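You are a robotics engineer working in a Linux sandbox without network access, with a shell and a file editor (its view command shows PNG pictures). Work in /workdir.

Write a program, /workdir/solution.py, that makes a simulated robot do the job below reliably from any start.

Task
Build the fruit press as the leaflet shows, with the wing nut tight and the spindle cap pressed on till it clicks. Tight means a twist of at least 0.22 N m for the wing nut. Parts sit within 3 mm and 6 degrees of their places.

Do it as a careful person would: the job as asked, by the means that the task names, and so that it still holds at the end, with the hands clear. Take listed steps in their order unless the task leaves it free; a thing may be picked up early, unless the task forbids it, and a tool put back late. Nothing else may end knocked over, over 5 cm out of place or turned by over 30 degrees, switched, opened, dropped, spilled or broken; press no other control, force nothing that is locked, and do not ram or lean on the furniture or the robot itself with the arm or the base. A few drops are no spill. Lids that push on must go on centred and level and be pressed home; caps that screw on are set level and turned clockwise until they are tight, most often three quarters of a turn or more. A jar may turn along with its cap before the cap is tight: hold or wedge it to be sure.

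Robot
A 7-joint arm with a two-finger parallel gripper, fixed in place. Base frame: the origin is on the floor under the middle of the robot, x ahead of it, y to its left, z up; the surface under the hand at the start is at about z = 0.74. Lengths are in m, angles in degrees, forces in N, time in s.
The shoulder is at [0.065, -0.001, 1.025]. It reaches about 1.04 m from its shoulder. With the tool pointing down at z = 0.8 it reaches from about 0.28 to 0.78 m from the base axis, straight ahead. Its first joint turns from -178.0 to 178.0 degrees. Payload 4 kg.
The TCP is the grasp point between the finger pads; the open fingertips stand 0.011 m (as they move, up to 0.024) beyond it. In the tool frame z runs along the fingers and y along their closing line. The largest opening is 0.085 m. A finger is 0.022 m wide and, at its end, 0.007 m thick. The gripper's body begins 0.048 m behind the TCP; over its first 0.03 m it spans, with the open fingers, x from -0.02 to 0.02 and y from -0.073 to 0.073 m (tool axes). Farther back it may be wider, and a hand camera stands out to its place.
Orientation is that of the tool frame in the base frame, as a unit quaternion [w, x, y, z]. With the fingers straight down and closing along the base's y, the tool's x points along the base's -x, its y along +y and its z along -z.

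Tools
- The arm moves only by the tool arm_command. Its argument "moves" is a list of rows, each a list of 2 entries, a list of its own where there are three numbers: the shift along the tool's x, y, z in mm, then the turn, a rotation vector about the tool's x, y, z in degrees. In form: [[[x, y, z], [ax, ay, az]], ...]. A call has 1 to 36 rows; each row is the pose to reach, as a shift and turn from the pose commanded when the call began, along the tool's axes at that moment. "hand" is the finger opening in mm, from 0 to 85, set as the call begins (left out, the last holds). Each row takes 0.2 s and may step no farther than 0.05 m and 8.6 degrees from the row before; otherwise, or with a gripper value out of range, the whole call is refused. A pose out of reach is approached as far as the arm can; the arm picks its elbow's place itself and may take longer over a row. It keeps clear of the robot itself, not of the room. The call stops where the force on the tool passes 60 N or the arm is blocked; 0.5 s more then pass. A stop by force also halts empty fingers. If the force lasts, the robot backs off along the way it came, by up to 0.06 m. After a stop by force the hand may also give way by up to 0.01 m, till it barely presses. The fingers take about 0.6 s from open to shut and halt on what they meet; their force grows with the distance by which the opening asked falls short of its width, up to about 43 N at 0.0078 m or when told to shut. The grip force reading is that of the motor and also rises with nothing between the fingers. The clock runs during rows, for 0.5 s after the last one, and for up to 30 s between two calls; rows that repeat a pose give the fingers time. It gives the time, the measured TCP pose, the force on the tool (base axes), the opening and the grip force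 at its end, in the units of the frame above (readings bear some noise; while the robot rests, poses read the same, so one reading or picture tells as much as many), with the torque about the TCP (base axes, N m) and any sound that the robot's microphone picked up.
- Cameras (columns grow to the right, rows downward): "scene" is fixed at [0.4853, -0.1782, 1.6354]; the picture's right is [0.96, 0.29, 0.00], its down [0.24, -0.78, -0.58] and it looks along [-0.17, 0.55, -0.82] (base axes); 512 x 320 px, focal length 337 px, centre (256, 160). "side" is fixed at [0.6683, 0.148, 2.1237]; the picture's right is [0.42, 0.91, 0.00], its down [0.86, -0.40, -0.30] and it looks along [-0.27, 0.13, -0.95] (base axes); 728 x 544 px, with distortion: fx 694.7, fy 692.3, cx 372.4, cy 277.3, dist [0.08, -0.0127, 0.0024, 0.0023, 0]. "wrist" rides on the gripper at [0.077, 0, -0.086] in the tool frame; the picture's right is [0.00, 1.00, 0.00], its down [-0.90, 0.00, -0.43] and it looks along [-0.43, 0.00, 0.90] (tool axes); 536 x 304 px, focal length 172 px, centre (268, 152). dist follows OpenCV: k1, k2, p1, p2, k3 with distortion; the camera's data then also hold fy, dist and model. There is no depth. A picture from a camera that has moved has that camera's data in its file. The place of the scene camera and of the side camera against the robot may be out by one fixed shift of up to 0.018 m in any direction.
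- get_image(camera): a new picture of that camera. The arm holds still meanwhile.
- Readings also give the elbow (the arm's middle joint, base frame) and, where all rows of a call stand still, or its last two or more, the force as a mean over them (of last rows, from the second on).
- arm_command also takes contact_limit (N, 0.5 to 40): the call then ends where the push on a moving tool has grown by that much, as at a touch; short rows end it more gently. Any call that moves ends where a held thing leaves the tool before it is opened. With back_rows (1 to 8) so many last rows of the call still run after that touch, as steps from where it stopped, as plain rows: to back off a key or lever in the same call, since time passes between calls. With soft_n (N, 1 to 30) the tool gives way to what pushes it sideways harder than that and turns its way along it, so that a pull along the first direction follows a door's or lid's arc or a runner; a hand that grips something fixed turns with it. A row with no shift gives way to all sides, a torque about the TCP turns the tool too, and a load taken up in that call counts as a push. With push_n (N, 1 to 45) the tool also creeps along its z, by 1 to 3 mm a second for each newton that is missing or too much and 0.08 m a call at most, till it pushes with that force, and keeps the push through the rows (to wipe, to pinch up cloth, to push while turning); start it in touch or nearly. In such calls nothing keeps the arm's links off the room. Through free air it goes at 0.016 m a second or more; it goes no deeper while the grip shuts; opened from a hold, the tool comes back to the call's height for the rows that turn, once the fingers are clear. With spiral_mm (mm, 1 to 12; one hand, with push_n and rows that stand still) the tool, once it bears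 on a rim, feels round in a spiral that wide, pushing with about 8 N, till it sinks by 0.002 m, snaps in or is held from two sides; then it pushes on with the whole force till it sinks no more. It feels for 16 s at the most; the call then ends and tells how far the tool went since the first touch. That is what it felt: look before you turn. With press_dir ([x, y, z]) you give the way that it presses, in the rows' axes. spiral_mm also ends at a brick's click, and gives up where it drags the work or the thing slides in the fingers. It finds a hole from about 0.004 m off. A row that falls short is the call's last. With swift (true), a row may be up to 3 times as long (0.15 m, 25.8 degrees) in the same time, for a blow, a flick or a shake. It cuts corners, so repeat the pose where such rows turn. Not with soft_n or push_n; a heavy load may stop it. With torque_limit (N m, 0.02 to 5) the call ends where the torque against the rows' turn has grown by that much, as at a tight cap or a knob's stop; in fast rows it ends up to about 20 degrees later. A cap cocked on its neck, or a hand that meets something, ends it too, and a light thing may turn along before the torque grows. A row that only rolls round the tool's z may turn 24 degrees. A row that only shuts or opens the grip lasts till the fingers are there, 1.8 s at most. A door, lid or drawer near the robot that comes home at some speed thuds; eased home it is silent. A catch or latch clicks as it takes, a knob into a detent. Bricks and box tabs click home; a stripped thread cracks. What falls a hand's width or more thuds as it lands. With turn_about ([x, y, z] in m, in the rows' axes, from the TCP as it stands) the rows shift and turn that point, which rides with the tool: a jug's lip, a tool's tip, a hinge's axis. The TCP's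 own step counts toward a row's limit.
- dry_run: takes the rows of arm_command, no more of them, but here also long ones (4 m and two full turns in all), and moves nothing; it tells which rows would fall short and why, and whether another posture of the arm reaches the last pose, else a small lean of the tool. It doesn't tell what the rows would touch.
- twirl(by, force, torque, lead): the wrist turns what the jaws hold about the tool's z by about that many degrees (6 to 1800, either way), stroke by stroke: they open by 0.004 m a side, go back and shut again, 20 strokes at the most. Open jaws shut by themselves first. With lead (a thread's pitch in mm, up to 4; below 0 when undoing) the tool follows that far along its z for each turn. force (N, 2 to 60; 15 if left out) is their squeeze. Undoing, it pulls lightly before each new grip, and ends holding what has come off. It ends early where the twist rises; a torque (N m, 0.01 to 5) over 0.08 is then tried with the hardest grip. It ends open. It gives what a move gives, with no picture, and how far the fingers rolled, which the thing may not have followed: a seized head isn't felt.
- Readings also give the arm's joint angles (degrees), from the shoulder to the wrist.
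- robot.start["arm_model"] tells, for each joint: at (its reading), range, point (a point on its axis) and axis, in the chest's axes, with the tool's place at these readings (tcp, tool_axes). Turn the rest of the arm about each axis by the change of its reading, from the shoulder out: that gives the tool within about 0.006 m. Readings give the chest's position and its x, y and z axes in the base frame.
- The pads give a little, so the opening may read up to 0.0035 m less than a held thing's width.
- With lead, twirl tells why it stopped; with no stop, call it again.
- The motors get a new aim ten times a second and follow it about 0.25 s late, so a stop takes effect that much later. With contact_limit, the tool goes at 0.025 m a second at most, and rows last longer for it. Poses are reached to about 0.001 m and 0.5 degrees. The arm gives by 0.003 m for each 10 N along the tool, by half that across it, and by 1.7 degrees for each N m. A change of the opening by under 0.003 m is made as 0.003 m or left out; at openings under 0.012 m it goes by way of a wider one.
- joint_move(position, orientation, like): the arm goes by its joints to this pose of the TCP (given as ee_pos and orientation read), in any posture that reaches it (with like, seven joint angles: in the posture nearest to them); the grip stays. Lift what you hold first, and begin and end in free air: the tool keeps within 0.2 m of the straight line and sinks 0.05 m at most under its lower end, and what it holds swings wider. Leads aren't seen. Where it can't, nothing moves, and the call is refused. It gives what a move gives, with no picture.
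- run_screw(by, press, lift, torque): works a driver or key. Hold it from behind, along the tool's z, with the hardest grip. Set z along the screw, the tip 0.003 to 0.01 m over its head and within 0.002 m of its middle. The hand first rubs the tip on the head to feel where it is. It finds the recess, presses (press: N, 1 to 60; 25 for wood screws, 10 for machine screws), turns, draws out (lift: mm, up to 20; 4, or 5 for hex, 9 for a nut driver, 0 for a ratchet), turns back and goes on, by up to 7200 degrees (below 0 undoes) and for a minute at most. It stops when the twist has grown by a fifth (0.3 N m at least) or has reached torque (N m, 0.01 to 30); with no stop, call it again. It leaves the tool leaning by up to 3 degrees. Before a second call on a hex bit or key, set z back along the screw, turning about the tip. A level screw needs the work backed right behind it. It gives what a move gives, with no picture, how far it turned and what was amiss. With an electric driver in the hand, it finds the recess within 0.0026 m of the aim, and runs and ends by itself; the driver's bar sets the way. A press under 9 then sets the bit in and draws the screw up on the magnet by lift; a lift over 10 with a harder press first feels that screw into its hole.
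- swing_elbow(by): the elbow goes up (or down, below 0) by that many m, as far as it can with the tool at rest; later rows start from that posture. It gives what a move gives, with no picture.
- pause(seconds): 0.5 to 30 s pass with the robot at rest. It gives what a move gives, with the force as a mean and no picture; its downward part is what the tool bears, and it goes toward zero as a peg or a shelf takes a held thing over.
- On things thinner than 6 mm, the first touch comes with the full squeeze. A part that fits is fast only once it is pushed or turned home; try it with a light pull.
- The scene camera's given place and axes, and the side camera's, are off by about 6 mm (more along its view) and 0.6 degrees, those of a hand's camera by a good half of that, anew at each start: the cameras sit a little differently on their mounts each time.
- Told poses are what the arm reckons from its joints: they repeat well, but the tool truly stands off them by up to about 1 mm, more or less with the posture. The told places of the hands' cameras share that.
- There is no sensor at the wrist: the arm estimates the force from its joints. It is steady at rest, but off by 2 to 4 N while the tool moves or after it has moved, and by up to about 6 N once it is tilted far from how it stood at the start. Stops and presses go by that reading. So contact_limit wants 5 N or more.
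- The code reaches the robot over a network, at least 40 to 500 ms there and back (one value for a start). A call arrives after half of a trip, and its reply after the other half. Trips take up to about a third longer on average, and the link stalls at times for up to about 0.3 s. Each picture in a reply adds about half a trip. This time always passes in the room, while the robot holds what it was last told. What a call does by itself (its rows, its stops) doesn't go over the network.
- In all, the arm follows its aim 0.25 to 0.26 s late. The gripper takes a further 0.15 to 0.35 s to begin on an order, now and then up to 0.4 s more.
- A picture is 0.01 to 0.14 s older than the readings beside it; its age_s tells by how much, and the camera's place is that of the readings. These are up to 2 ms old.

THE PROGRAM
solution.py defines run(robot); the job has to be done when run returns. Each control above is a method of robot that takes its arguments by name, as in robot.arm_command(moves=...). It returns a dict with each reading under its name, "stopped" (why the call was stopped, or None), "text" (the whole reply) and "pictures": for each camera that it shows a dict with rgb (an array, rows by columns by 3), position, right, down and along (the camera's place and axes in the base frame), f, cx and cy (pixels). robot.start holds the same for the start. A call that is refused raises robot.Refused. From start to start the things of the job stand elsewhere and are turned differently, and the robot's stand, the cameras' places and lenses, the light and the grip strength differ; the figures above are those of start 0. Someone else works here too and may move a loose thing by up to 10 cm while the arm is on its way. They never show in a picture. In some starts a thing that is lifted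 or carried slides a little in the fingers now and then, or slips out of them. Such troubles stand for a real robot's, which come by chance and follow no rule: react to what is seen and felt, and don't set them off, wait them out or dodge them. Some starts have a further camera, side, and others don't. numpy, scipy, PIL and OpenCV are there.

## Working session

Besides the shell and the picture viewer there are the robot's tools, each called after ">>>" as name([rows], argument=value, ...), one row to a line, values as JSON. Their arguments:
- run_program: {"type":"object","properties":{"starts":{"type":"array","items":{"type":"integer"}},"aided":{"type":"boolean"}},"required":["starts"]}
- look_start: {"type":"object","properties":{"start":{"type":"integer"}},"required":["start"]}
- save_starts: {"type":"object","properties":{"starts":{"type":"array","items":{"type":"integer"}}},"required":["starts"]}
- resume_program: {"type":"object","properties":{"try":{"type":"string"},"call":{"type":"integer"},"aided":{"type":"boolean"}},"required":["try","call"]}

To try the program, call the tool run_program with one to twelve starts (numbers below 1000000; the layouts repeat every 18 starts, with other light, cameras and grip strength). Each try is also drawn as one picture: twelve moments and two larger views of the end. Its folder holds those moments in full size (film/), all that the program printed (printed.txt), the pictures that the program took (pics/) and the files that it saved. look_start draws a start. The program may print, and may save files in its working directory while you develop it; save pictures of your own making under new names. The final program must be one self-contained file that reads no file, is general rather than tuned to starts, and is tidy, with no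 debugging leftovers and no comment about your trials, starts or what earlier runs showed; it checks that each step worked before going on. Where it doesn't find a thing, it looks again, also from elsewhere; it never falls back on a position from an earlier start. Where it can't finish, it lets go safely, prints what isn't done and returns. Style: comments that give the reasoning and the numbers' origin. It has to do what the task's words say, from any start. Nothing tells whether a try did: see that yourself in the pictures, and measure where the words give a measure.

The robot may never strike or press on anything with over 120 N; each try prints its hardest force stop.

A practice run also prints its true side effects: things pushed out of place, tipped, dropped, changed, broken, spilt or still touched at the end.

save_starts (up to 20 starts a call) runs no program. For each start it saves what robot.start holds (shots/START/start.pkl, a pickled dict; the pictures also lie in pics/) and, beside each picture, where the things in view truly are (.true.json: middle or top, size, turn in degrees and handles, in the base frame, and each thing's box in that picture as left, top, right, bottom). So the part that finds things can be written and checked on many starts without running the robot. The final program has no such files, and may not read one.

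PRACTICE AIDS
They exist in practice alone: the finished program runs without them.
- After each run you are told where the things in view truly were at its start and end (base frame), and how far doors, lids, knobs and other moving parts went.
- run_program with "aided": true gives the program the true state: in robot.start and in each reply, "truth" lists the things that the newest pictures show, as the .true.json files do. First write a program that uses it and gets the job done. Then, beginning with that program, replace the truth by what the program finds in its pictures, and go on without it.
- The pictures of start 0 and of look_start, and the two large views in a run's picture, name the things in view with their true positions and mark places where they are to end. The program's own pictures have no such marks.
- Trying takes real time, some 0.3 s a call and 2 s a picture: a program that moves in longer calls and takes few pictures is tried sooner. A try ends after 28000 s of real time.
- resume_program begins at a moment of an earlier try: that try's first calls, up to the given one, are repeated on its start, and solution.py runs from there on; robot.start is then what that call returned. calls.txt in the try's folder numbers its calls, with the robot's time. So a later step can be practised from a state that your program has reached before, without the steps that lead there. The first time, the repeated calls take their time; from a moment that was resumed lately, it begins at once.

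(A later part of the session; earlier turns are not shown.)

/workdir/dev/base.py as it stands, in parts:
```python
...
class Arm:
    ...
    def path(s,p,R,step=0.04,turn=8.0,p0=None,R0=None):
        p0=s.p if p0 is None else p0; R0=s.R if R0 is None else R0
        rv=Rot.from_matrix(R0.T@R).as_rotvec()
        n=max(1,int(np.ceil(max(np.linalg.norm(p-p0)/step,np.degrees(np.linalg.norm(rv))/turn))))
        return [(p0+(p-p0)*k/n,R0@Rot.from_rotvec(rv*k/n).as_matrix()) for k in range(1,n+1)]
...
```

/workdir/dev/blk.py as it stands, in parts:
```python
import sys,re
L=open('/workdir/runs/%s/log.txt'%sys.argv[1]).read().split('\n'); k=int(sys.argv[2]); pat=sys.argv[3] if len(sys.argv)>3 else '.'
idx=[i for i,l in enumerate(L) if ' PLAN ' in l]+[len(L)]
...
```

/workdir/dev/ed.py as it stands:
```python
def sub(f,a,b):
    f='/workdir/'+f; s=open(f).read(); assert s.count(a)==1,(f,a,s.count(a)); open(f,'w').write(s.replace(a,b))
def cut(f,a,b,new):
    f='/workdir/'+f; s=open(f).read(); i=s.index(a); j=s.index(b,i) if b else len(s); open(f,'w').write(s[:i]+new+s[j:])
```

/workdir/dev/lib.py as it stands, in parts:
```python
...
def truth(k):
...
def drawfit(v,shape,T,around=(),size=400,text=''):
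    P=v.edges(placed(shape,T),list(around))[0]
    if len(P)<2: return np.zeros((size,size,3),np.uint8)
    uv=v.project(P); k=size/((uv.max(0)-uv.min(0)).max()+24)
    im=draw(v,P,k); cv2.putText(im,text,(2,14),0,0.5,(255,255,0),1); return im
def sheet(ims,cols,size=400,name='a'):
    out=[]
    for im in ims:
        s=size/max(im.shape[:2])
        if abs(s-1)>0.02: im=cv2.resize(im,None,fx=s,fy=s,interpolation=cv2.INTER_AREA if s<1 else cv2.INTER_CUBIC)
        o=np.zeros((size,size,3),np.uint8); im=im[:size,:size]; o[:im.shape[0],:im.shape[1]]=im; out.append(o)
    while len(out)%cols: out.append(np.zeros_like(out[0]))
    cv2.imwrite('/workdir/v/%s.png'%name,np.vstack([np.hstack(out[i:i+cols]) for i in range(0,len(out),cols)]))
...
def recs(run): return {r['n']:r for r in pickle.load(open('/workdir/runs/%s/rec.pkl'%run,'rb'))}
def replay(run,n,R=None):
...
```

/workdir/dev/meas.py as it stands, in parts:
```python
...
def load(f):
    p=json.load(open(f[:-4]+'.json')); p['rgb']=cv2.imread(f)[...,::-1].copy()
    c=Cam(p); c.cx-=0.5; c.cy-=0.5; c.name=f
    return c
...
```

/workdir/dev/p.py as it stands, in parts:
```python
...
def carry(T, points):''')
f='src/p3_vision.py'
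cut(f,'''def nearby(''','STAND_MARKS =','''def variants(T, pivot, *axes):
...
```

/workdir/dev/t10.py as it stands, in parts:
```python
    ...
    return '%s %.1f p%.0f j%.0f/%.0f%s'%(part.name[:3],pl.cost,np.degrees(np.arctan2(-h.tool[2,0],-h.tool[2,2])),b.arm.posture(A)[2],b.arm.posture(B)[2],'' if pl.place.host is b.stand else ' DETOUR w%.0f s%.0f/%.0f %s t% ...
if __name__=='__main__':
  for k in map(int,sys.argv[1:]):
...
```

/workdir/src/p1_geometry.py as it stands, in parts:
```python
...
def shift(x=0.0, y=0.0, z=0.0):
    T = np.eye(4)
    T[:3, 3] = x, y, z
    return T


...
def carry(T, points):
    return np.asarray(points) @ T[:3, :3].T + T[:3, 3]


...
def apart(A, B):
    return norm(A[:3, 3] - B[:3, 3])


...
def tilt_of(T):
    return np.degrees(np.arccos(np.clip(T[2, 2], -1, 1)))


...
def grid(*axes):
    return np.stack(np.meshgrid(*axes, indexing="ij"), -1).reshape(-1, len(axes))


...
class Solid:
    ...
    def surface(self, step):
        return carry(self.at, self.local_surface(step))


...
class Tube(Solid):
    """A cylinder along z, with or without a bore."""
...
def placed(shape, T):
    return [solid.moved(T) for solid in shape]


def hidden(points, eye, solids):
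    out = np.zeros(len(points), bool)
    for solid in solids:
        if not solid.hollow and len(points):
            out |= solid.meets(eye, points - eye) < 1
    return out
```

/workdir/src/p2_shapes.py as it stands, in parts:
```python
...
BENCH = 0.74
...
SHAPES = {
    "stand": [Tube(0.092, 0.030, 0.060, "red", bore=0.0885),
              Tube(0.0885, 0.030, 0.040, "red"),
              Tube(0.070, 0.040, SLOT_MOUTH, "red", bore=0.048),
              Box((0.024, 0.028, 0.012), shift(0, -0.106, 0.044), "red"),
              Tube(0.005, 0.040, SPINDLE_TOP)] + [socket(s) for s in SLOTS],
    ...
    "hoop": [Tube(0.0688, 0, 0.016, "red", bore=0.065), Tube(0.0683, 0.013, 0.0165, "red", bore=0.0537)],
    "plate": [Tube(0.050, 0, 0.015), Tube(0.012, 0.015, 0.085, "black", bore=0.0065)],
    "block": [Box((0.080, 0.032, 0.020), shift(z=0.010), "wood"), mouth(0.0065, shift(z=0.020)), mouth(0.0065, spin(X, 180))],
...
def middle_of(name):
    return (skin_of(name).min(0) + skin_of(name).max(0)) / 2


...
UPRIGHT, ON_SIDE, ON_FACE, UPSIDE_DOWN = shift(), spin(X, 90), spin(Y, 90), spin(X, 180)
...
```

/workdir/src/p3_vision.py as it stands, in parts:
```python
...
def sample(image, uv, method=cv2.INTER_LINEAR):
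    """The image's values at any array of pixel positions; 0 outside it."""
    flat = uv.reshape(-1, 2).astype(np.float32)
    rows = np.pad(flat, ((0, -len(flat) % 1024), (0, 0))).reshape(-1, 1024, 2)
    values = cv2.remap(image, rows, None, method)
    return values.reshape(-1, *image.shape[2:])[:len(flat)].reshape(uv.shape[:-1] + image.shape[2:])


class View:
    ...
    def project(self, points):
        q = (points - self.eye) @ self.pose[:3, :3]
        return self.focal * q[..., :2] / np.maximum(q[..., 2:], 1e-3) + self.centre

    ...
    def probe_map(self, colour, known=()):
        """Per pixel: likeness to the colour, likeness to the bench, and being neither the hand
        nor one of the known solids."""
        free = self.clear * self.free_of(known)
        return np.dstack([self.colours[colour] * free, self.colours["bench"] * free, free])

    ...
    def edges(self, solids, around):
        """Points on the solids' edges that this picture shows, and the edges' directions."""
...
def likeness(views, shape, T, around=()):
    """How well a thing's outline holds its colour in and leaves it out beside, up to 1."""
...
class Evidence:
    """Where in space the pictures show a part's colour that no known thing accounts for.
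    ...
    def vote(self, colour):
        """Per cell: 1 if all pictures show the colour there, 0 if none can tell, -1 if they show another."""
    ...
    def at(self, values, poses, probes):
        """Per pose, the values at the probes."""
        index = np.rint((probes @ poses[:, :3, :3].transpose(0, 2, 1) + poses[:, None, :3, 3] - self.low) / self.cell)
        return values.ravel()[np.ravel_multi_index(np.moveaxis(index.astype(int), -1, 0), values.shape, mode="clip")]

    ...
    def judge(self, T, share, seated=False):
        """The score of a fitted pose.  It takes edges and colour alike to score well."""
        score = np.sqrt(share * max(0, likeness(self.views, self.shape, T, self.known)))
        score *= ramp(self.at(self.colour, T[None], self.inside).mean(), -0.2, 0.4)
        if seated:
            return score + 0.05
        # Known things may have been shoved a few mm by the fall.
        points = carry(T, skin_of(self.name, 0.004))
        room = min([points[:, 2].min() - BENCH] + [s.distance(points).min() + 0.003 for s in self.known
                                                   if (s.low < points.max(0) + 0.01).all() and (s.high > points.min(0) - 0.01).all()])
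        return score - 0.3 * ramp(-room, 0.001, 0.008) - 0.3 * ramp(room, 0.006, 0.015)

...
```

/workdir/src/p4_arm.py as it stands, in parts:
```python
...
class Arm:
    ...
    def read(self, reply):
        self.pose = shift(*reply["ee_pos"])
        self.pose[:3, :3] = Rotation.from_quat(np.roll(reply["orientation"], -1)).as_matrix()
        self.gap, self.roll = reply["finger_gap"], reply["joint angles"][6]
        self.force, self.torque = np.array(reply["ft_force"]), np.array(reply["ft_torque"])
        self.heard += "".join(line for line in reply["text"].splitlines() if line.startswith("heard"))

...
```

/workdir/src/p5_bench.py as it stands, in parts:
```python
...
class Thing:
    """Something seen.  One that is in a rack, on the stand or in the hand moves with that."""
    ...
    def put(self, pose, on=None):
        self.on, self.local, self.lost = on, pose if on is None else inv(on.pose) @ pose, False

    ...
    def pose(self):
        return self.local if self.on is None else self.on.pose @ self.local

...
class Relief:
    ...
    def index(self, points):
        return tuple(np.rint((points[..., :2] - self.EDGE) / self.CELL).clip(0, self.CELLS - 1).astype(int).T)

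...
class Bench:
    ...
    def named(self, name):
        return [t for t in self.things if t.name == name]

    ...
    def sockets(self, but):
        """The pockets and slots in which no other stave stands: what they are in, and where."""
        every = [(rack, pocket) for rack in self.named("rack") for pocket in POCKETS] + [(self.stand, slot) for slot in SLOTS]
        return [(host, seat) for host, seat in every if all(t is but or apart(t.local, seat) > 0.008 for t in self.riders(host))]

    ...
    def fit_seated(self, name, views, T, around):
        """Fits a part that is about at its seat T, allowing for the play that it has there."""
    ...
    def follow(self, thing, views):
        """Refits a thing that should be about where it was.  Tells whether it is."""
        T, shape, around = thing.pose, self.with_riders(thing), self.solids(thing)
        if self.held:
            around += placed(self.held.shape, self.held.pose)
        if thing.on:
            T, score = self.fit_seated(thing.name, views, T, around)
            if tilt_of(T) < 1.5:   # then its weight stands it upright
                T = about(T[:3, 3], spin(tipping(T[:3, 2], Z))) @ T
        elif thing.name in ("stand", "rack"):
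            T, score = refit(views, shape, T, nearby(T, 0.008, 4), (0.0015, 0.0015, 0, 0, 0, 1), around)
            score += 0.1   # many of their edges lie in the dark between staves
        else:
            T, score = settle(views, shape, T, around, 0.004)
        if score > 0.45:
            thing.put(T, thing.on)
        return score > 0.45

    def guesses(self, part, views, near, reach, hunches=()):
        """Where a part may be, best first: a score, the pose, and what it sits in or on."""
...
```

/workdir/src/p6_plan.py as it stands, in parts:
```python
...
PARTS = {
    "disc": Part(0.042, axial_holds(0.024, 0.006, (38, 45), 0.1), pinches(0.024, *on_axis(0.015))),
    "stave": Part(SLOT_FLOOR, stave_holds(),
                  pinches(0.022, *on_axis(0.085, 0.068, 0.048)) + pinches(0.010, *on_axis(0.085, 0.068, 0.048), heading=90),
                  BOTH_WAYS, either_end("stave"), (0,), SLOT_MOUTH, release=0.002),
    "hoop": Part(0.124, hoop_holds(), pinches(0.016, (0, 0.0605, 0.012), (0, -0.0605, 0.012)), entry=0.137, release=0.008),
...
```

View /workdir/v/a.png

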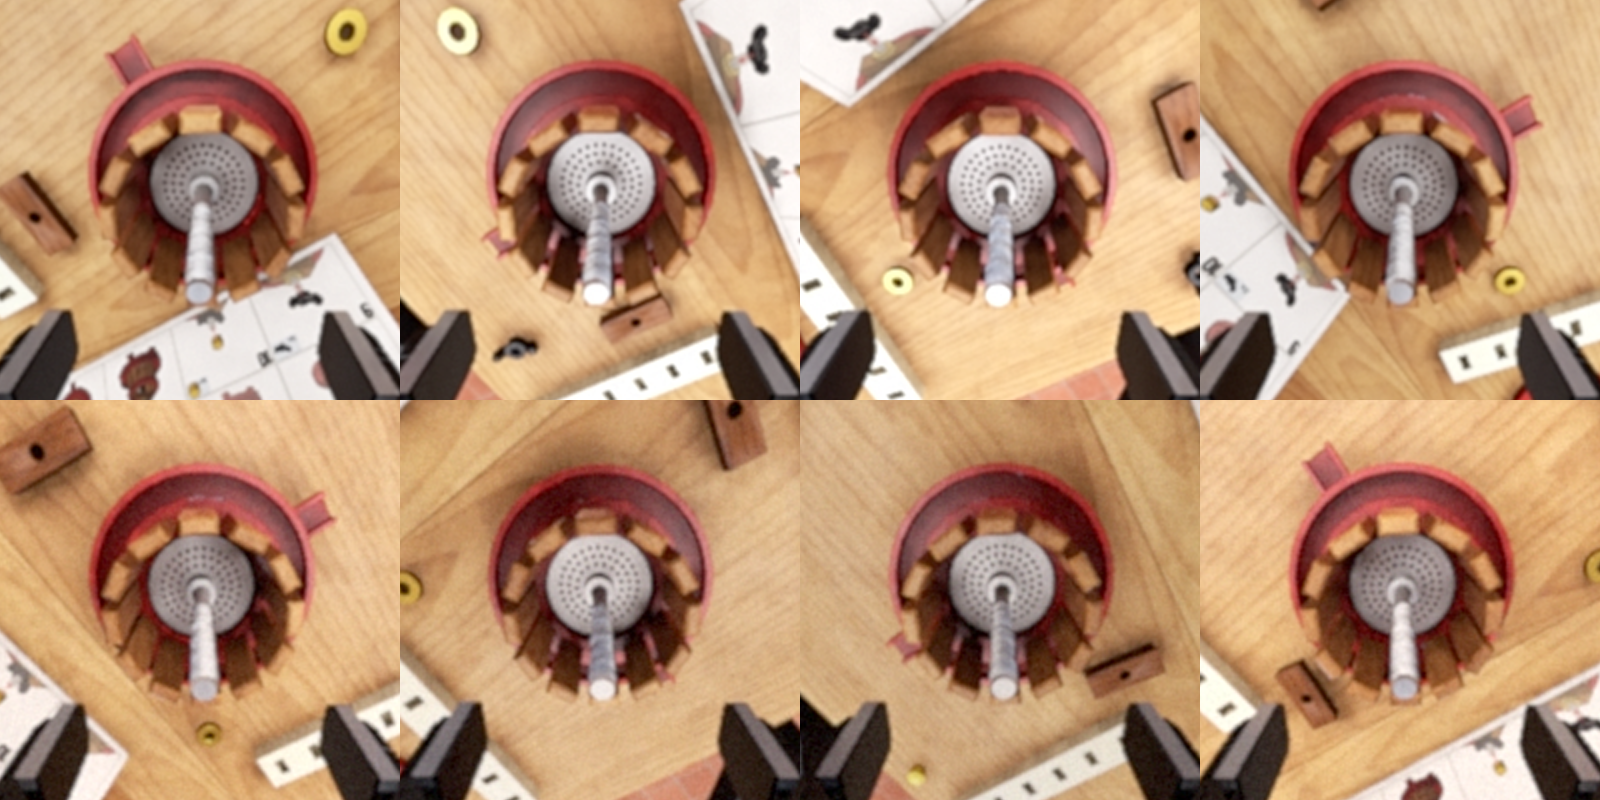

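```bash
cd /workdir/dev; cat > t25.py <<'E'
from lib import *
import re
def like2(views, shape, T, around=()):
    solids = placed(shape, T)
    coloured = [s for s in solids if s.colour]
    skin, tally = np.vstack([s.surface(0.01) for s in coloured]), np.zeros((2, 3))
    before = list(around) + [s for s in solids if not s.colour and s.at[2, 3] > skin[:, 2].max()]
    alike=[s for s in around if s.colour==coloured[0].colour]
    for view in views:
        uv = view.project(skin)
        low, high = np.maximum(uv.min(0) - 8, 0), np.minimum(uv.max(0) + 8, view.rgb.shape[1::-1])
        if (high - low < 10).any():
            continue
        axes = [np.arange(a, b, 1 + (high - low).max() // 90) for a, b in zip(low, high)]
        uv, size = grid(*axes), [len(a) for a in axes]
        rays, depths = view.rays(uv), norm(skin - view.eye, axis=1)
        rays /= norm(rays, axis=1)[:, None]
        mask = hidden(view.eye + rays * (depths.max() + 0.001), view.eye, coloured).reshape(size).astype(np.uint8)
        inside = cv2.erode(mask, np.ones((2, 2))).ravel() > 0
        beside = (cv2.dilate(mask, np.ones((9, 9))) > cv2.dilate(mask, np.ones((3, 3)))).ravel()
        values = sample(view.probe_map(coloured[0].colour), uv)
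        values[hidden(view.eye + rays * depths.mean(), view.eye, before)] = 0
        values[cv2.dilate(hidden(view.eye+rays,view.eye,alike).reshape(size).astype(np.uint8),np.ones((3,3))).ravel()>0]=0
        tally += values[inside].sum(0), values[beside].sum(0)
    (on, _, seen), (off, bench, near) = tally
    return on/(seen+10), off/(near+10), seen
if __name__=='__main__':
  for run in sys.argv[1:]:
    L=open('/workdir/runs/%s/log.txt'%run).read().split('\n'); R=recs(run); ns=sorted(R)
    from collections import Counter
    c=Counter(int(l.split()[0]) for l in L if ' follow stave' in l); n=[k for k,v in c.items() if v>=12][0]
    vs=[replay(run,k,R) for k in ns[ns.index(n)-3:ns.index(n)+1]]; b=vs[-1][1]; vs=[v for v,_ in vs]
    out=[]
    for t in b.named('stave'):
        ar=b.solids(t); T,sh=b.fit_seated('stave',vs,t.pose,ar); on,off,seen=like2(vs,t.shape,T,ar)
        out.append((sh,likeness(vs,t.shape,T,ar),on,off,seen))
    out=np.array(out); print(run,'ALL min',out.min(0).round(2),'max',out.max(0).round(2))
    pos=[];neg=[]
    for l in L:
        if 'SEATED stave' in l and int(l.split()[0])<n:
            v,b=replay(run,int(l.split()[0]),R); 
            t=min([t for t in b.named('stave') if t.on is b.stand],key=lambda t:norm(t.middle-v.tool[:3,3]))
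            ar=b.solids(t); T,sh=b.fit_seated('stave',[v],t.pose,ar); pos.append((sh,likeness([v],t.shape,T,ar))+like2([v],t.shape,T,ar))
            for h,seat in b.sockets(None):
                if h is b.stand and apart(h.pose@seat,t.pose)<0.04:
                    ar=b.solids(); T,sh=b.fit_seated('stave',[v],h.pose@seat,ar); neg.append((sh,likeness([v],t.shape,T,ar))+like2([v],t.shape,T,ar))
    pos=np.array(pos);neg=np.array(neg); print('   pos min',pos.min(0).round(2),pos.max(0).round(2)); print('   neg max',neg.max(0).round(2),np.median(neg,0).round(2))
E
python3 t25.py 024_start0 024_start15 024_start3 024_start12 024_start10
```

```text
024_start0 ALL min [  0.39   0.23   0.58   0.07 984.  ] max [   0.67    0.54    0.93    0.23 1157.  ]
   pos min [  0.74   0.57   0.83   0.   688.  ] [  0.92   0.65   0.94   0.09 880.5 ]
   neg max [  0.5    0.02   0.07   0.04 696.  ] [  0.41  -0.02   0.     0.   404.39]
024_start15 ALL min [  0.46   0.27   0.61   0.07 944.  ] max [   0.7     0.53    0.94    0.29 1091.  ]
   pos min [  0.68   0.57   0.83   0.   642.17] [  0.83   0.64   0.95   0.09 812.25]
   neg max [  0.51   0.02   0.12   0.07 701.  ] [  0.44  -0.02   0.     0.   346.12]
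024_start3 ALL min [  0.49   0.32   0.53   0.05 963.  ] max [   0.66    0.57    0.93    0.12 1081.  ]
   pos min [  0.68   0.48   0.69   0.   639.66] [  0.9    0.62   0.89   0.05 803.89]
   neg max [  0.46   0.01   0.08   0.06 704.  ] [  0.41  -0.01   0.     0.   355.84]
024_start12 ALL min [  0.5    0.27   0.56   0.07 992.  ] max [   0.67    0.57    0.95    0.26 1127.  ]
   pos min [  0.64   0.52   0.78   0.   663.94] [  0.87   0.68   0.93   0.04 827.25]
   neg max [  0.51  -0.     0.01   0.11 655.  ] [  0.37  -0.03   0.     0.   350.92]
024_start10 ALL min [   0.66    0.28    0.61    0.05 1077.  ] max [   0.79    0.56    0.94    0.2  1180.  ]
   pos min [  0.72   0.53   0.89   0.   709.  ] [  0.92   0.68   0.98   0.22 892.38]
   neg max [  0.54  -0.01   0.08   0.07 739.  ] [  0.44  -0.03   0.     0.   398.1 ]
```

```bash
cd /workdir/dev; cp -r ../src src_024; cat > /tmp/e.py <<'E'
from ed import *
sub('src/p3_vision.py','''        values[hidden(view.eye + rays * depths.mean(), view.eye, before)] = 0
''','''        # Pixels tell nothing where something else is in front, or where the colour is to be seen anyway.
        meets = np.array([np.full(len(uv), 10)] + [s.meets(view.eye, rays) for s in before])
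        anyway = cv2.dilate(alike[meets.argmin(0)].reshape(size), np.ones((3, 3))).ravel()
        values[(meets.min(0) < depths.mean()) | (anyway > 0)] = 0
''')
sub('src/p3_vision.py','''    before = list(around) + [s for s in solids if not s.colour and s.at[2, 3] > skin[:, 2].max()]
''','''    before = list(around) + [s for s in solids if not (s.colour or s.hollow) and s.at[2, 3] > skin[:, 2].max()]
    alike = np.uint8([0] + [s.colour == coloured[0].colour for s in before])
''')
E
python3 - <<'E'
import sys; sys.path.insert(0,'.'); exec(open('/tmp/e.py').read())
E
cat > t26.py <<'E'
from lib import *
from collections import Counter,defaultdict
P=defaultdict(list);N=defaultdict(list)
for run in sys.argv[1:]:
    L=open('/workdir/runs/%s/log.txt'%run).read().split('\n'); R=recs(run); ns=sorted(R)
    c=Counter(int(l.split()[0]) for l in L if ' follow stave' in l); n=[k for k,v in c.items() if v>=12][0]
    vs=[replay(run,k,R) for k in ns[ns.index(n)-3:ns.index(n)+1]]; b=vs[-1][1]; vs=[v for v,_ in vs]
    def sc(b,vs,name,T,ar):
        T,sh=b.fit_seated(name,vs,T,ar); return sh,likeness(vs,SHAPES[name],T,ar)
    for t in b.named('stave'): P['all'].append(sc(b,vs,'stave',t.pose,b.solids(t)))
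    order=list(PARTS)
    for l in L:
        w=l.split()
        if len(w)>3 and w[2]=='SEATED' and int(w[0])!=n and int(w[0]) in R:
            v,b=replay(run,int(w[0]),R); name=w[3]
            ts=[t for t in b.named(name) if t.on is b.stand]
            if not ts: continue
            t=min(ts,key=lambda t:norm(t.middle-v.tool[:3,3]))
            P[name].append(sc(b,[v],name,t.pose,b.solids(t)))
            if name=='stave':
                for h,seat in b.sockets(None):
                    if h is b.stand and apart(h.pose@seat,t.pose)<0.04: N[name].append(sc(b,[v],name,h.pose@seat,b.solids()))
            elif name not in('cap','disc'):
                nx=order[order.index(name)+1]; N[nx].append(sc(b,[v],nx,b.stand.pose@shift(z=PARTS[nx].low),b.solids(b.named(nx)[0])))
        if len(w)>3 and w[2]=='follow' and w[3]=='stave' and int(w[0])<n and int(w[0]) in R:
            v,b=replay(run,int(w[0]),R)
            ts=[t for t in b.named('stave') if t.on is not None and t.on.name=='rack'] if not b.held else []
            ts=[t for t in ts if norm((t.middle-v.tool[:3,3])[:2])<0.03]
            if ts: t=min(ts,key=lambda t:norm(t.middle-v.tool[:3,3])); P['racked'].append(sc(b,[v],'stave',t.pose,b.solids(t)))
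for k in P:
    p=np.array(P[k]); g=np.sqrt(p[:,0]*p[:,1].clip(0)); print(k,len(p),'min',p.min(0).round(2),'med',np.median(p,0).round(2),'gmin %.2f'%g.min(),end='  ')
    if N[k]: p=np.array(N[k]); print('NEG max',p.max(0).round(2),'gmax %.2f'%np.sqrt(p[:,0]*p[:,1].clip(0)).max(),end='')
    print()
E
time python3 t26.py 024_start{0,15,3,12,10,14,17,6} 023_start{1,2,5,7,9,11}
```

```text
all 168 min [0.39 0.3 ] med [0.67 0.55] gmin 0.34  
disc 14 min [0.8  0.67] med [0.88 0.67] gmin 0.74  
racked 169 min [0.32 0.01] med [0.84 0.55] gmin 0.05  
stave 168 min [ 0.64 -0.03] med [0.84 0.61] gmin 0.00  NEG max [0.63 0.02] gmax 0.10
hoop 12 min [0.72 0.69] med [0.75 0.77] gmin 0.72  
plate 12 min [0.61 0.42] med [0.69 0.54] gmin 0.56  NEG max [0.48 0.04] gmax 0.13
block 12 min [ 0.78 -0.08] med [0.91 0.15] gmin 0.00  NEG max [ 0.48 -0.03] gmax 0.00
collar 12 min [0.67 0.32] med [0.79 0.52] gmin 0.48  NEG max [0.58 0.01] gmax 0.06
nut 12 min [0.5  0.07] med [0.62 0.41] gmin 0.18  NEG max [0.42 0.04] gmax 0.12
cap 12 min [0.72 0.59] med [0.87 0.66] gmin 0.69  NEG max [0.46 0.  ] gmax 0.00
real	1m44.100s
user	1m39.861s
sys	0m0.682s
```

```bash
cd /workdir/dev; cat > t27.py <<'E'
from lib import *
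ims=[]
for run in sys.argv[1:]:
    L=open('/workdir/runs/%s/log.txt'%run).read().split('\n'); R=recs(run); ns=sorted(R)
    for l in L:
        w=l.split()
        if len(w)>3 and w[2]=='SEATED' and int(w[0]) in R:
            v,b=replay(run,int(w[0]),R); name=w[3]
            if v.gap>0.08 and name=='stave': continue
            ts=[t for t in b.named(name) if t.on is b.stand]
            if not ts: continue
            t=min(ts,key=lambda t:norm(t.middle-v.tool[:3,3])); ar=b.solids(t)
            T,sh=b.fit_seated(name,[v],t.pose,ar); lk=likeness([v],t.shape,T,ar)
            if lk<0.25:
                print(run,w[0],name,round(sh,2),round(lk,2))
                if sum(1 for i in ims if i[0]==name)<4: ims.append((name,drawfit(v,t.shape,T,ar,300,'%s %.2f %.2f'%(name,sh,lk))))
sheet([i[1] for i in ims],4,300)
E
python3 t27.py 024_start{0,15,3,12,10,14,17,6} 023_start{1,2,5,7,9,11}
```

```text
024_start3 345 nut 0.61 0.25
024_start12 218 block 0.88 -0.08
024_start10 210 block 0.95 -0.05
024_start14 214 block 0.92 0.24
024_start17 242 block 0.94 0.14
023_start1 126 stave 0.89 -0.03
023_start1 244 block 0.85 0.16
023_start2 250 block 0.84 0.03
023_start2 342 nut 0.5 0.07
023_start5 130 stave 0.73 0.03
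023_start7 212 block 0.88 0.14
023_start9 210 block 0.93 -0.07
023_start11 303 nut 0.59 0.09
```

View /workdir/v/a.png

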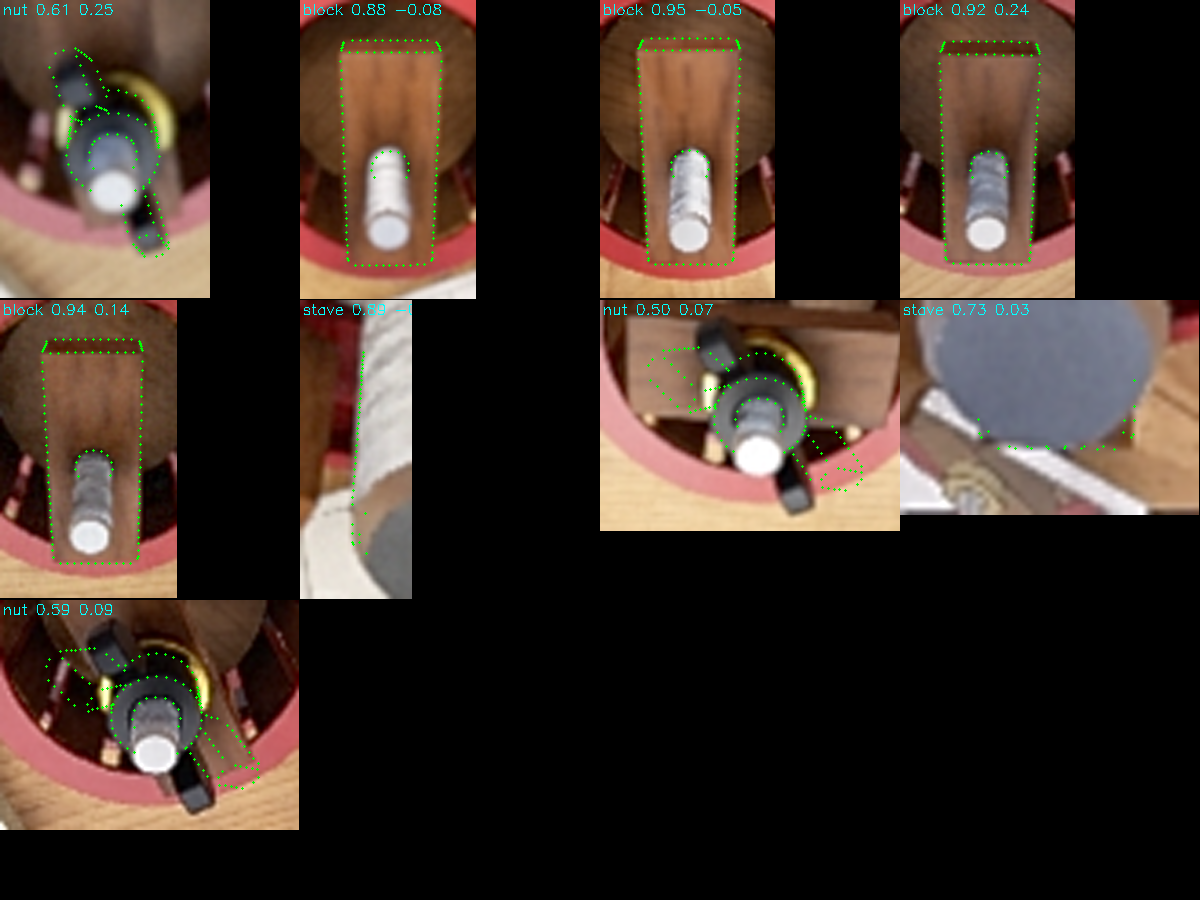

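```bash
cd /workdir/dev; cat t22.py; ls ../runs/*/drops.pkl; grep -n "s.colour\|\.colour" ../src/*.py | cut -c1-170
```

```text
from lib import *
SEAT={'disc':0.042,'hoop':0.124,'plate':0.066,'block':0.151,'collar':0.171,'nut':0.191,'cap':0.2065}
def cen(name,T): return carry(T,middle_of(name))
def cands(b,vs,name,known,p,reach,cell):
    shape=SHAPES[name]; col=[s.colour for s in shape if s.colour][0]
    E=Evidence(vs,col,known,(p[0]-reach,p[1]-reach,BENCH-.006),(p[0]+reach,p[1]+reach,.98),cell)
    C=[('F',T,(0.003,)*3+(8,8,8),shift(*cen(name,T))) for T in E.poses(shape,12)]
    for L in LIES[name]:
        for T in E.poses(shape,3,L):
            T=align(vs,shape,T,nearby(T,0.005,8,pivot=cen(name,T)),known); C.append(('L',T,(0.003,0.003,0,0,0,8),shift(*cen(name,T))))
    if name=='stave':
        S=[r.pose@q for r in b.named('rack') for q in POCKETS]+[b.stand.pose@q for q in SLOTS]
        for T in S:
            if clearance(carry(T,[[0,0,0.03]]),known)>0 and norm((T[:3,3]-p)[:2])<reach:
                piv=T@shift(z=0.007)
                T=align(vs,shape,T,np.array([piv@spin(a)@inv(piv)@T for a in grid(ticks(-6,6,1.5),ticks(-9,9,1.5),[0])]),known)
                C.append(('S',T,(0.0007,0.0007,0,3,3,1),piv))
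    else:
        T=b.stand.pose@shift(z=SEAT[name]); T=align(vs,shape,T,np.array([T@spin(Z,a) for a in range(0,180,3)]),known) 
        C.append(('S',T,(0.001,0.001,0.001,1,1,5),T))
    out=[]; rng=np.random.default_rng(0); sp=rng.uniform(skin_of(name).min(0),skin_of(name).max(0),(5000,3)); ins=sp[np.min([s.distance(sp) for s in shape if s.colour],0)<-0.001][:200]
    for kind,T,spread,piv in C:
        T,share=fit(vs,shape,T,spread,known,pivot=piv,spans=(3,3,2,1.5))
        P=carry(T,skin_of(name,0.004)); room=min([P[:,2].min()-BENCH]+[s.distance(P).min() for s in known if (s.low<P.max(0)+.02).all() and (s.high>P.min(0)-.02).all()])
        out.append((kind,T,share,likeness(vs,shape,T,known),E.at(E.colour,T[None],ins).mean(),room))
    return out
def total(c): return np.sqrt(c[2]*max(c[3],0))*ramp(c[4],-0.2,0.4)-(0.3*ramp(abs(c[5]),0.002,0.008) if c[0]!='S' else 0)+0.03*(c[0]!='F')
ims=[]
for k in map(int,sys.argv[3:]):
    run='021_start%d'%k; R=recs(run); extra=[]; mids=[]
    for i,d in enumerate(pickle.load(open('/workdir/runs/%s/drops.pkl'%run,'rb'))):
        t0=time.time(); name=d['name']; shape=SHAPES[name]
        vs=[replay(run,n,R) for n in d[sys.argv[1]]]; b=vs[0][1]; vs=[v[0] for v in vs]
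        known=b.solids()+extra; p=d['hint'][:3,3]
        tr=[x for v in vs for x in (v.truth['things'] if isinstance(v.truth,dict) else v.truth or []) if x['name'].split()[-1]==name]
        if sys.argv[1]=='wide': J=cands(b,vs,name,known,p,0.24,0.004)
        else:
            if not d['truth']: continue
            J=cands(b,vs,name,known,np.array(d['truth']['centre']),0.09,0.002)
        J.sort(key=lambda c:-total(c)); T=J[0][1]; c=cen(name,T)
        other=[x for x in J if norm(cen(name,x[1])-c)>0.02][:1]
        x=min(tr,key=lambda x:norm(c-x['centre'])) if tr else None
        f=lambda c:'%s %.2f (%.2f %.2f %.2f %4.1f)'%(c[0],total(c),*c[2:5],c[5]*1e3)
        print(k,i,name.ljust(6),'%.0fs'%(time.time()-t0),f(J[0]),'| next',*[f(o) for o in other],np.round(c,3),round(tilt_of(T)),(np.round(1e3*(c-x['centre'])).astype(int).tolist(),x['tilt']) if x else '')
        if total(J[0])>0.45: extra+=[s for s in placed(shape,T) if not s.hollow]
        v=max(vs,key=lambda v:len(v.edges(placed(shape,T),known)[0])); ims.append(drawfit(v,shape,T,known,size=210,text='%d.%d %s'%(k,i,name)))
sheet(ims,8,210,sys.argv[2])
../runs/021_start1/drops.pkl
../runs/021_start10/drops.pkl
../runs/021_start12/drops.pkl
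../runs/021_start3/drops.pkl
../runs/021_start4/drops.pkl
../runs/021_start6/drops.pkl
../runs/021_start9/drops.pkl
../src/p1_geometry.py:159:        self.colour, self.hollow, self.bound = colour, hollow, norm(self.half)
../src/p1_geometry.py:192:        self.colour, self.hollow, self.bound = colour, hollow, np.hypot(radius, self.half)
../src/p3_vision.py:57:        self.colours, self.kept = colour_maps(self.rgb), {}
../src/p3_vision.py:99:        return np.dstack([self.colours[colour] * free, self.colours["bench"] * free, free])
../src/p3_vision.py:255:    return all(isinstance(s, Tube) for s in shape if s.colour) and tilt_of(T) % 179 < 1
../src/p3_vision.py:259:    """The eight likeliest poses of an upright thing among places on the bench, by its colour alone."""
../src/p3_vision.py:260:    solids = [s for s in shape if s.colour]
../src/p3_vision.py:261:    colour, size = solids[0].colour, max(s.bound + norm(s.at[:2, 3]) for s in solids)
../src/p3_vision.py:304:    """How well a thing's outline holds its colour in and leaves it out beside, up to 1."""
../src/p3_vision.py:306:    coloured = [s for s in solids if s.colour]
../src/p3_vision.py:308:    before = list(around) + [s for s in solids if not (s.colour or s.hollow) and s.at[2, 3] > skin[:, 2].max()]
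../src/p3_vision.py:309:    alike = np.uint8([0] + [s.colour == coloured[0].colour for s in before])
../src/p3_vision.py:322:        values = sample(view.probe_map(coloured[0].colour), uv)
../src/p3_vision.py:334:    how well its edges and its colours match."""
../src/p3_vision.py:366:    """Where in space the pictures show a part's colour that no known thing accounts for.
../src/p3_vision.py:375:        self.colour = self.vote(next(s.colour for s in self.shape if s.colour))
../src/p3_vision.py:381:        # Probes in the part's frame: in its coloured solids, 6 mm outside them, and on its skin.
../src/p3_vision.py:383:        away = np.min([s.distance(space) for s in self.shape if s.colour], 0)
../src/p3_vision.py:392:            depth, alike = view.depth_of(self.known), view.depth_of([s for s in self.known if s.colour == colour])
../src/p3_vision.py:394:            coloured = ramp(view.colours[colour], 0.1, 0.6)
../src/p3_vision.py:409:        return (self.at(self.colour, poses, self.inside).mean(1) - 0.7 * self.at(self.colour, poses, self.beside).clip(0).mean(1)
../src/p3_vision.py:422:        seeds, n = self.cells[(self.colour > 0.3) & ~self.taken & (self.room < 0.06)], 40000
../src/p3_vision.py:443:        score *= ramp(self.at(self.colour, T[None], self.inside).mean(), -0.2, 0.4)
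../src/p5_bench.py:117:            solid.colour = None
```

```bash
cd /workdir/dev; cat > /tmp/e.py <<'E'
from ed import *
sub('src/p1_geometry.py','''def hidden(points, eye, solids):''','''def painted(shape):
    """The solids by whose colour a thing is known: the first, and those like it."""
    return [solid for solid in shape if solid.colour == shape[0].colour]


def hidden(points, eye, solids):''')
sub('src/p2_shapes.py','''[Tube(0.050, 0, 0.015), Tube(0.012, 0.015, 0.085, "black", bore=0.0065)]''','''[Tube(0.012, 0.015, 0.085, "black", bore=0.0065), Tube(0.050, 0, 0.015, "wood")]''')
f='src/p3_vision.py'
sub(f,"all(isinstance(s, Tube) for s in shape if s.colour)","all(isinstance(s, Tube) for s in painted(shape))")
sub(f,"    solids = [s for s in shape if s.colour]\n","    solids = painted(shape)\n")
sub(f,"coloured = [s for s in solids if s.colour]","coloured = painted(solids)")
sub(f,"if not (s.colour or s.hollow) and s.at[2, 3]","if not s.hollow and s.at[2, 3]")
sub(f,"s.colour == coloured[0].colour for s in before","s.colour == shape[0].colour for s in before")
sub(f,"view.probe_map(coloured[0].colour)","view.probe_map(shape[0].colour)")
sub(f,"self.vote(next(s.colour for s in self.shape if s.colour))","self.vote(self.shape[0].colour)")
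sub(f,"for s in self.shape if s.colour], 0)","for s in painted(self.shape)], 0)")
sub(f,"return score + 0.05","return score + 0.12   # a seat holds a part in just this pose, which makes it likelier")
sub('src/p5_bench.py','''            T, score = self.fit_seated(thing.name, views, T, around)
''','''            # Among its neighbours a part may be told by its edges or by its colour, seldom by both.
            # An empty seat matches at most 0.63 of the edges, and has a likeness under 0.05.
            T, share = self.fit_seated(thing.name, views, T, around)
            score = max(share - 0.25, likeness(views, shape, T, around) + 0.28)
''')
E
python3 - <<'E'
import sys; sys.path.insert(0,'.'); exec(open('/tmp/e.py').read())
E
cat > t28.py <<'E'
# regression of guesses() on recorded drops: t28.py wide|close picname starts...
from lib import *
def cen(name,T): return carry(T,middle_of(name))
ims=[]
for k in map(int,sys.argv[3:]):
    run='021_start%d'%k; R=recs(run); extra=[]
    for i,d in enumerate(pickle.load(open('/workdir/runs/%s/drops.pkl'%run,'rb'))):
        t0=time.time(); name=d['name']; shape=SHAPES[name]
        vs=[replay(run,n,R) for n in d[sys.argv[1]]]; b=vs[0][1]; vs=[v[0] for v in vs]
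        b.things+=extra; part=Thing(name,UPRIGHT); p=d['hint'][:3,3]
        tr=[x for v in vs for x in (v.truth['things'] if isinstance(v.truth,dict) else v.truth or []) if x['name'].split()[-1]==name]
        if sys.argv[1]=='wide': J=b.guesses(part,vs,np.r_[p[:2],BENCH],0.24)
        else:
            if not d['truth']: continue
            J=b.guesses(part,vs,np.array(d['truth']['centre']),0.09)
        if not J: print(k,i,name,'none'); continue
        s,T,h=J[0]; c=cen(name,T)
        other=[x for x in J if norm(cen(name,x[1])-c)>0.02][:1]
        x=min(tr,key=lambda x:norm(c-x['centre'])) if tr else None
        print(k,i,name.ljust(6),'%.2f'%s,h and h.name,'| next',*['%.2f %s'%(o[0],o[2] and o[2].name) for o in other],round(tilt_of(T)),(np.round(1e3*(c-x['centre'])).astype(int).tolist(),x['tilt']) if x else '',flush=True)
        v=max(vs,key=lambda v:len(v.edges(placed(shape,T),b.solids())[0])); ims.append(drawfit(v,shape,T,b.solids(),size=210,text='%d.%d %s'%(k,i,name)))
        if s>0.42: part.put(T); extra.append(part)
sheet(ims,8,210,sys.argv[2])
E
cat > t29.py <<'E'
from lib import *
def cen(name,T): return carry(T,middle_of(name))
for run,ns,near,reach in (('024_start0',[201,203,205,207],[0.291,0.473,0.74],0.24),('024_start0',[209,211,213,215],[0.272,0.545,0.774],0.09),('024_start0',[217,219,221,223],[0.291,0.473,0.829],0.09),
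   ('024_start15',[182,184,186,188],[0.312,0.447,0.74],0.24),('024_start15',[190,192,194,196],[0.327,0.368,0.767],0.09),('024_start15',[214,216,218,220],[0.312,0.447,0.829],0.09),('024_start15',[254,256,258,260],[0.312,0.447,0.829],0.09)):
    R=recs(run); vs=[replay(run,n,R) for n in ns]; b=vs[0][1]; vs=[v[0] for v in vs]
    J=b.guesses(Thing('stave',UPRIGHT),vs,np.array(near),reach)
    print(run,ns[0],[(round(float(s),2),np.round(cen('stave',T),3).tolist(),round(tilt_of(T)),h and h.name) for s,T,h in J[:3]],flush=True)
E
(python3 t28.py close a 1 3 4 6 > /tmp/o1.txt 2>&1 &  python3 t29.py;  python3 t28.py close b 9 10 12 > /tmp/o2.txt 2>&1; wait); cat /tmp/o1.txt /tmp/o2.txt
```

```text
024_start0 201 [(0.45, [0.291, 0.473, 0.829], 0, 'stand'), (0.39, [0.289, 0.561, 0.778], 97, None), (0.37, [0.287, 0.56, 0.778], 94, None)]
024_start0 209 [(0.5, [0.29, 0.473, 0.829], 0, 'stand'), (0.32, [0.302, 0.57, 0.757], 90, None), (0.31, [0.299, 0.565, 0.768], 90, None)]
024_start0 217 [(0.44, [0.317, 0.396, 0.766], 93, None), (0.43, [0.317, 0.396, 0.766], 95, None), (0.43, [0.316, 0.396, 0.763], 96, None)]
024_start15 182 [(0.45, [0.349, 0.369, 0.771], 64, None), (0.45, [0.35, 0.368, 0.772], 67, None), (0.44, [0.349, 0.369, 0.771], 65, None)]
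024_start15 190 [(0.51, [0.312, 0.447, 0.829], 0, 'stand'), (0.36, [0.276, 0.463, 0.765], 90, None), (0.3, [0.309, 0.461, 0.842], 25, None)]
024_start15 214 [(0.46, [0.312, 0.447, 0.829], 0, 'stand'), (0.45, [0.349, 0.369, 0.767], 96, None), (0.45, [0.346, 0.369, 0.765], 94, None)]
024_start15 254 [(0.47, [0.345, 0.366, 0.769], 103, None), (0.46, [0.347, 0.366, 0.769], 95, None), (0.44, [0.346, 0.368, 0.767], 100, None)]
1 0 stave  0.79 stand | next 0.29 None 0 ([0, 0, 1], 0)
1 2 stave  0.66 None | next 0.12 stand 100 ([0, 0, 0], 79)
1 3 collar 0.80 None | next 0.19 None 0 ([0, 0, 0], 0)
3 0 disc   0.96 None | next 0.09 None 0 ([0, 0, 0], 0)
3 1 stave  0.82 None | next 0.12 rack 90 ([0, 0, 0], 90)
3 2 stave  0.74 None | next 90 ([0, 0, 0], 90)
3 3 hoop   0.24 None | next 0.12 stand 113 ([-9, 6, -6], 48)
3 4 plate  0.80 None | next 23 ([0, 0, 0], 24)
3 5 block  0.44 stand | next 0.16 None 1 ([0, 0, -1], 7)
3 6 collar 0.78 None | next 0 ([0, -1, 0], 0)
4 0 disc   0.95 None | next 0.15 None 0 ([0, -1, 0], 0)
4 1 stave  0.79 rack | next 0.37 None 5 ([0, 0, -1], 4)
4 3 stave  0.80 rack | next 0.12 rack 9 ([0, 0, 0], 9)
4 4 stave  0.80 rack | next 0.41 None 0 ([0, 0, 0], 0)
4 5 hoop   0.79 None | next 1 ([-1, 0, 0], 1)
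4 6 plate  0.81 None | next 0.36 None 26 ([0, 0, 1], 27)
4 7 block  0.93 None | next 0 ([0, 0, 0], 0)
4 8 collar 0.86 None | next 0.24 None 0 ([0, 0, 0], 0)
6 0 stave  0.92 None | next 90 ([0, -1, 0], 90)
6 2 stave  0.79 None | next 0.41 None 90 ([0, -1, 0], 90)
6 3 stave  0.77 stand | next 0.15 None 0 ([0, -1, 0], 0)
6 4 stave  0.69 None | next 0.20 None 34 ([0, -1, 1], 33)
6 5 stave  0.83 None | next 0.24 None 90 ([0, -1, 0], 90)
6 6 stave  0.70 rack | next 0.62 None 0 ([1, -1, 0], 0)
6 7 stave  0.71 None | next 0.45 None 138 ([0, 0, 1], 42)
6 8 collar 0.81 None | next 0 ([0, -1, 0], 180)
9 0 disc   0.87 None | next 0.79 None 2 ([0, -1, 0], 2)
9 1 stave  0.50 None | next 0.30 None 0 ([0, -1, 9], 0)
9 2 stave  0.69 None | next 0.23 None 90 ([0, -1, 0], 90)
9 3 stave  0.67 None | next 0.27 None 89 ([0, -1, 0], 89)
9 4 stave  0.60 None | next 0.24 stand 73 ([0, -1, 0], 107)
9 5 stave  0.40 None | next 0.29 None 90 ([-5, -73, -21], 90)
9 6 hoop   0.83 None | next 0 ([1, -1, 0], 0)
9 7 plate  0.80 None | next 0 ([0, 0, 1], 0)
9 8 collar 0.77 None | next 0.31 None 0 ([1, 0, 0], 0)
10 0 stave  0.78 stand | next 0.58 None 0 ([-1, 0, 0], 0)
10 1 stave  0.79 rack | next 0.32 None 0 ([0, 0, 0], 0)
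10 2 stave  0.70 None | next 0.33 None 90 ([0, 0, 0], 90)
10 3 plate  0.82 None | next 0 ([-1, 0, 0], 0)
10 4 collar 0.21 None | next 0.15 None 113 ([53, -73, 30], 0)
12 0 stave  0.66 None | next 0.13 stand 92 ([1, 0, 0], 87)
12 1 stave  0.71 None | next 0.20 stand 91 ([0, 0, 0], 89)
12 2 stave  0.74 stand | next 0.38 None 0 ([1, 0, 0], 0)
12 3 stave  0.19 None | next 0.12 stand 81 ([47, -56, -7], 0)
12 4 stave  0.77 None | next 0.21 None 90 ([0, 1, 0], 90)
12 5 collar 0.21 None | next 0.12 stand 5 ([-97, 91, -69], 179)
```

```bash
cd /workdir/dev; cat > t30.py <<'E'
from lib import *
ims=[]
for run,ns,near,reach in (('024_start15',[254,256,258,260],[0.312,0.447,0.829],0.09),('024_start0',[217,219,221,223],[0.291,0.473,0.829],0.09)):
    R=recs(run); vs=[replay(run,n,R) for n in ns]; b=vs[0][1]; vs=[v[0] for v in vs]
    J=b.guesses(Thing('stave',UPRIGHT),vs,np.array(near),reach)
    E=Evidence(vs,'stave',b.solids(),np.array(near),reach)
    for s,T,h in [J[0]]+[j for j in J if j[2]][:1]:
        print(s,likeness(vs,SHAPES['stave'],T,b.solids()),E.at(E.colour,T[None],E.inside).mean(),[len(v.edges(placed(SHAPES['stave'],T),b.solids())[0]) for v in vs])
    ims+=[drawfit(v,SHAPES['stave'],J[0][1],b.solids(),300) for v in vs]
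sheet(ims,4,300)
E
python3 t30.py
```

```text
0.46680227500983973 0.5370882210142727 0.6688455510139465 [62, 8, 33, 74]
0.43300887768417173 0.38998557720016536 0.15583417043089867 [70, 50, 75, 85]
0.44165722512739053 0.45779646976185817 0.55585644364357 [68, 6, 5, 48]
0.41261577297459195 0.3992398726548304 0.12065664597352345 [68, 40, 85, 85]
```

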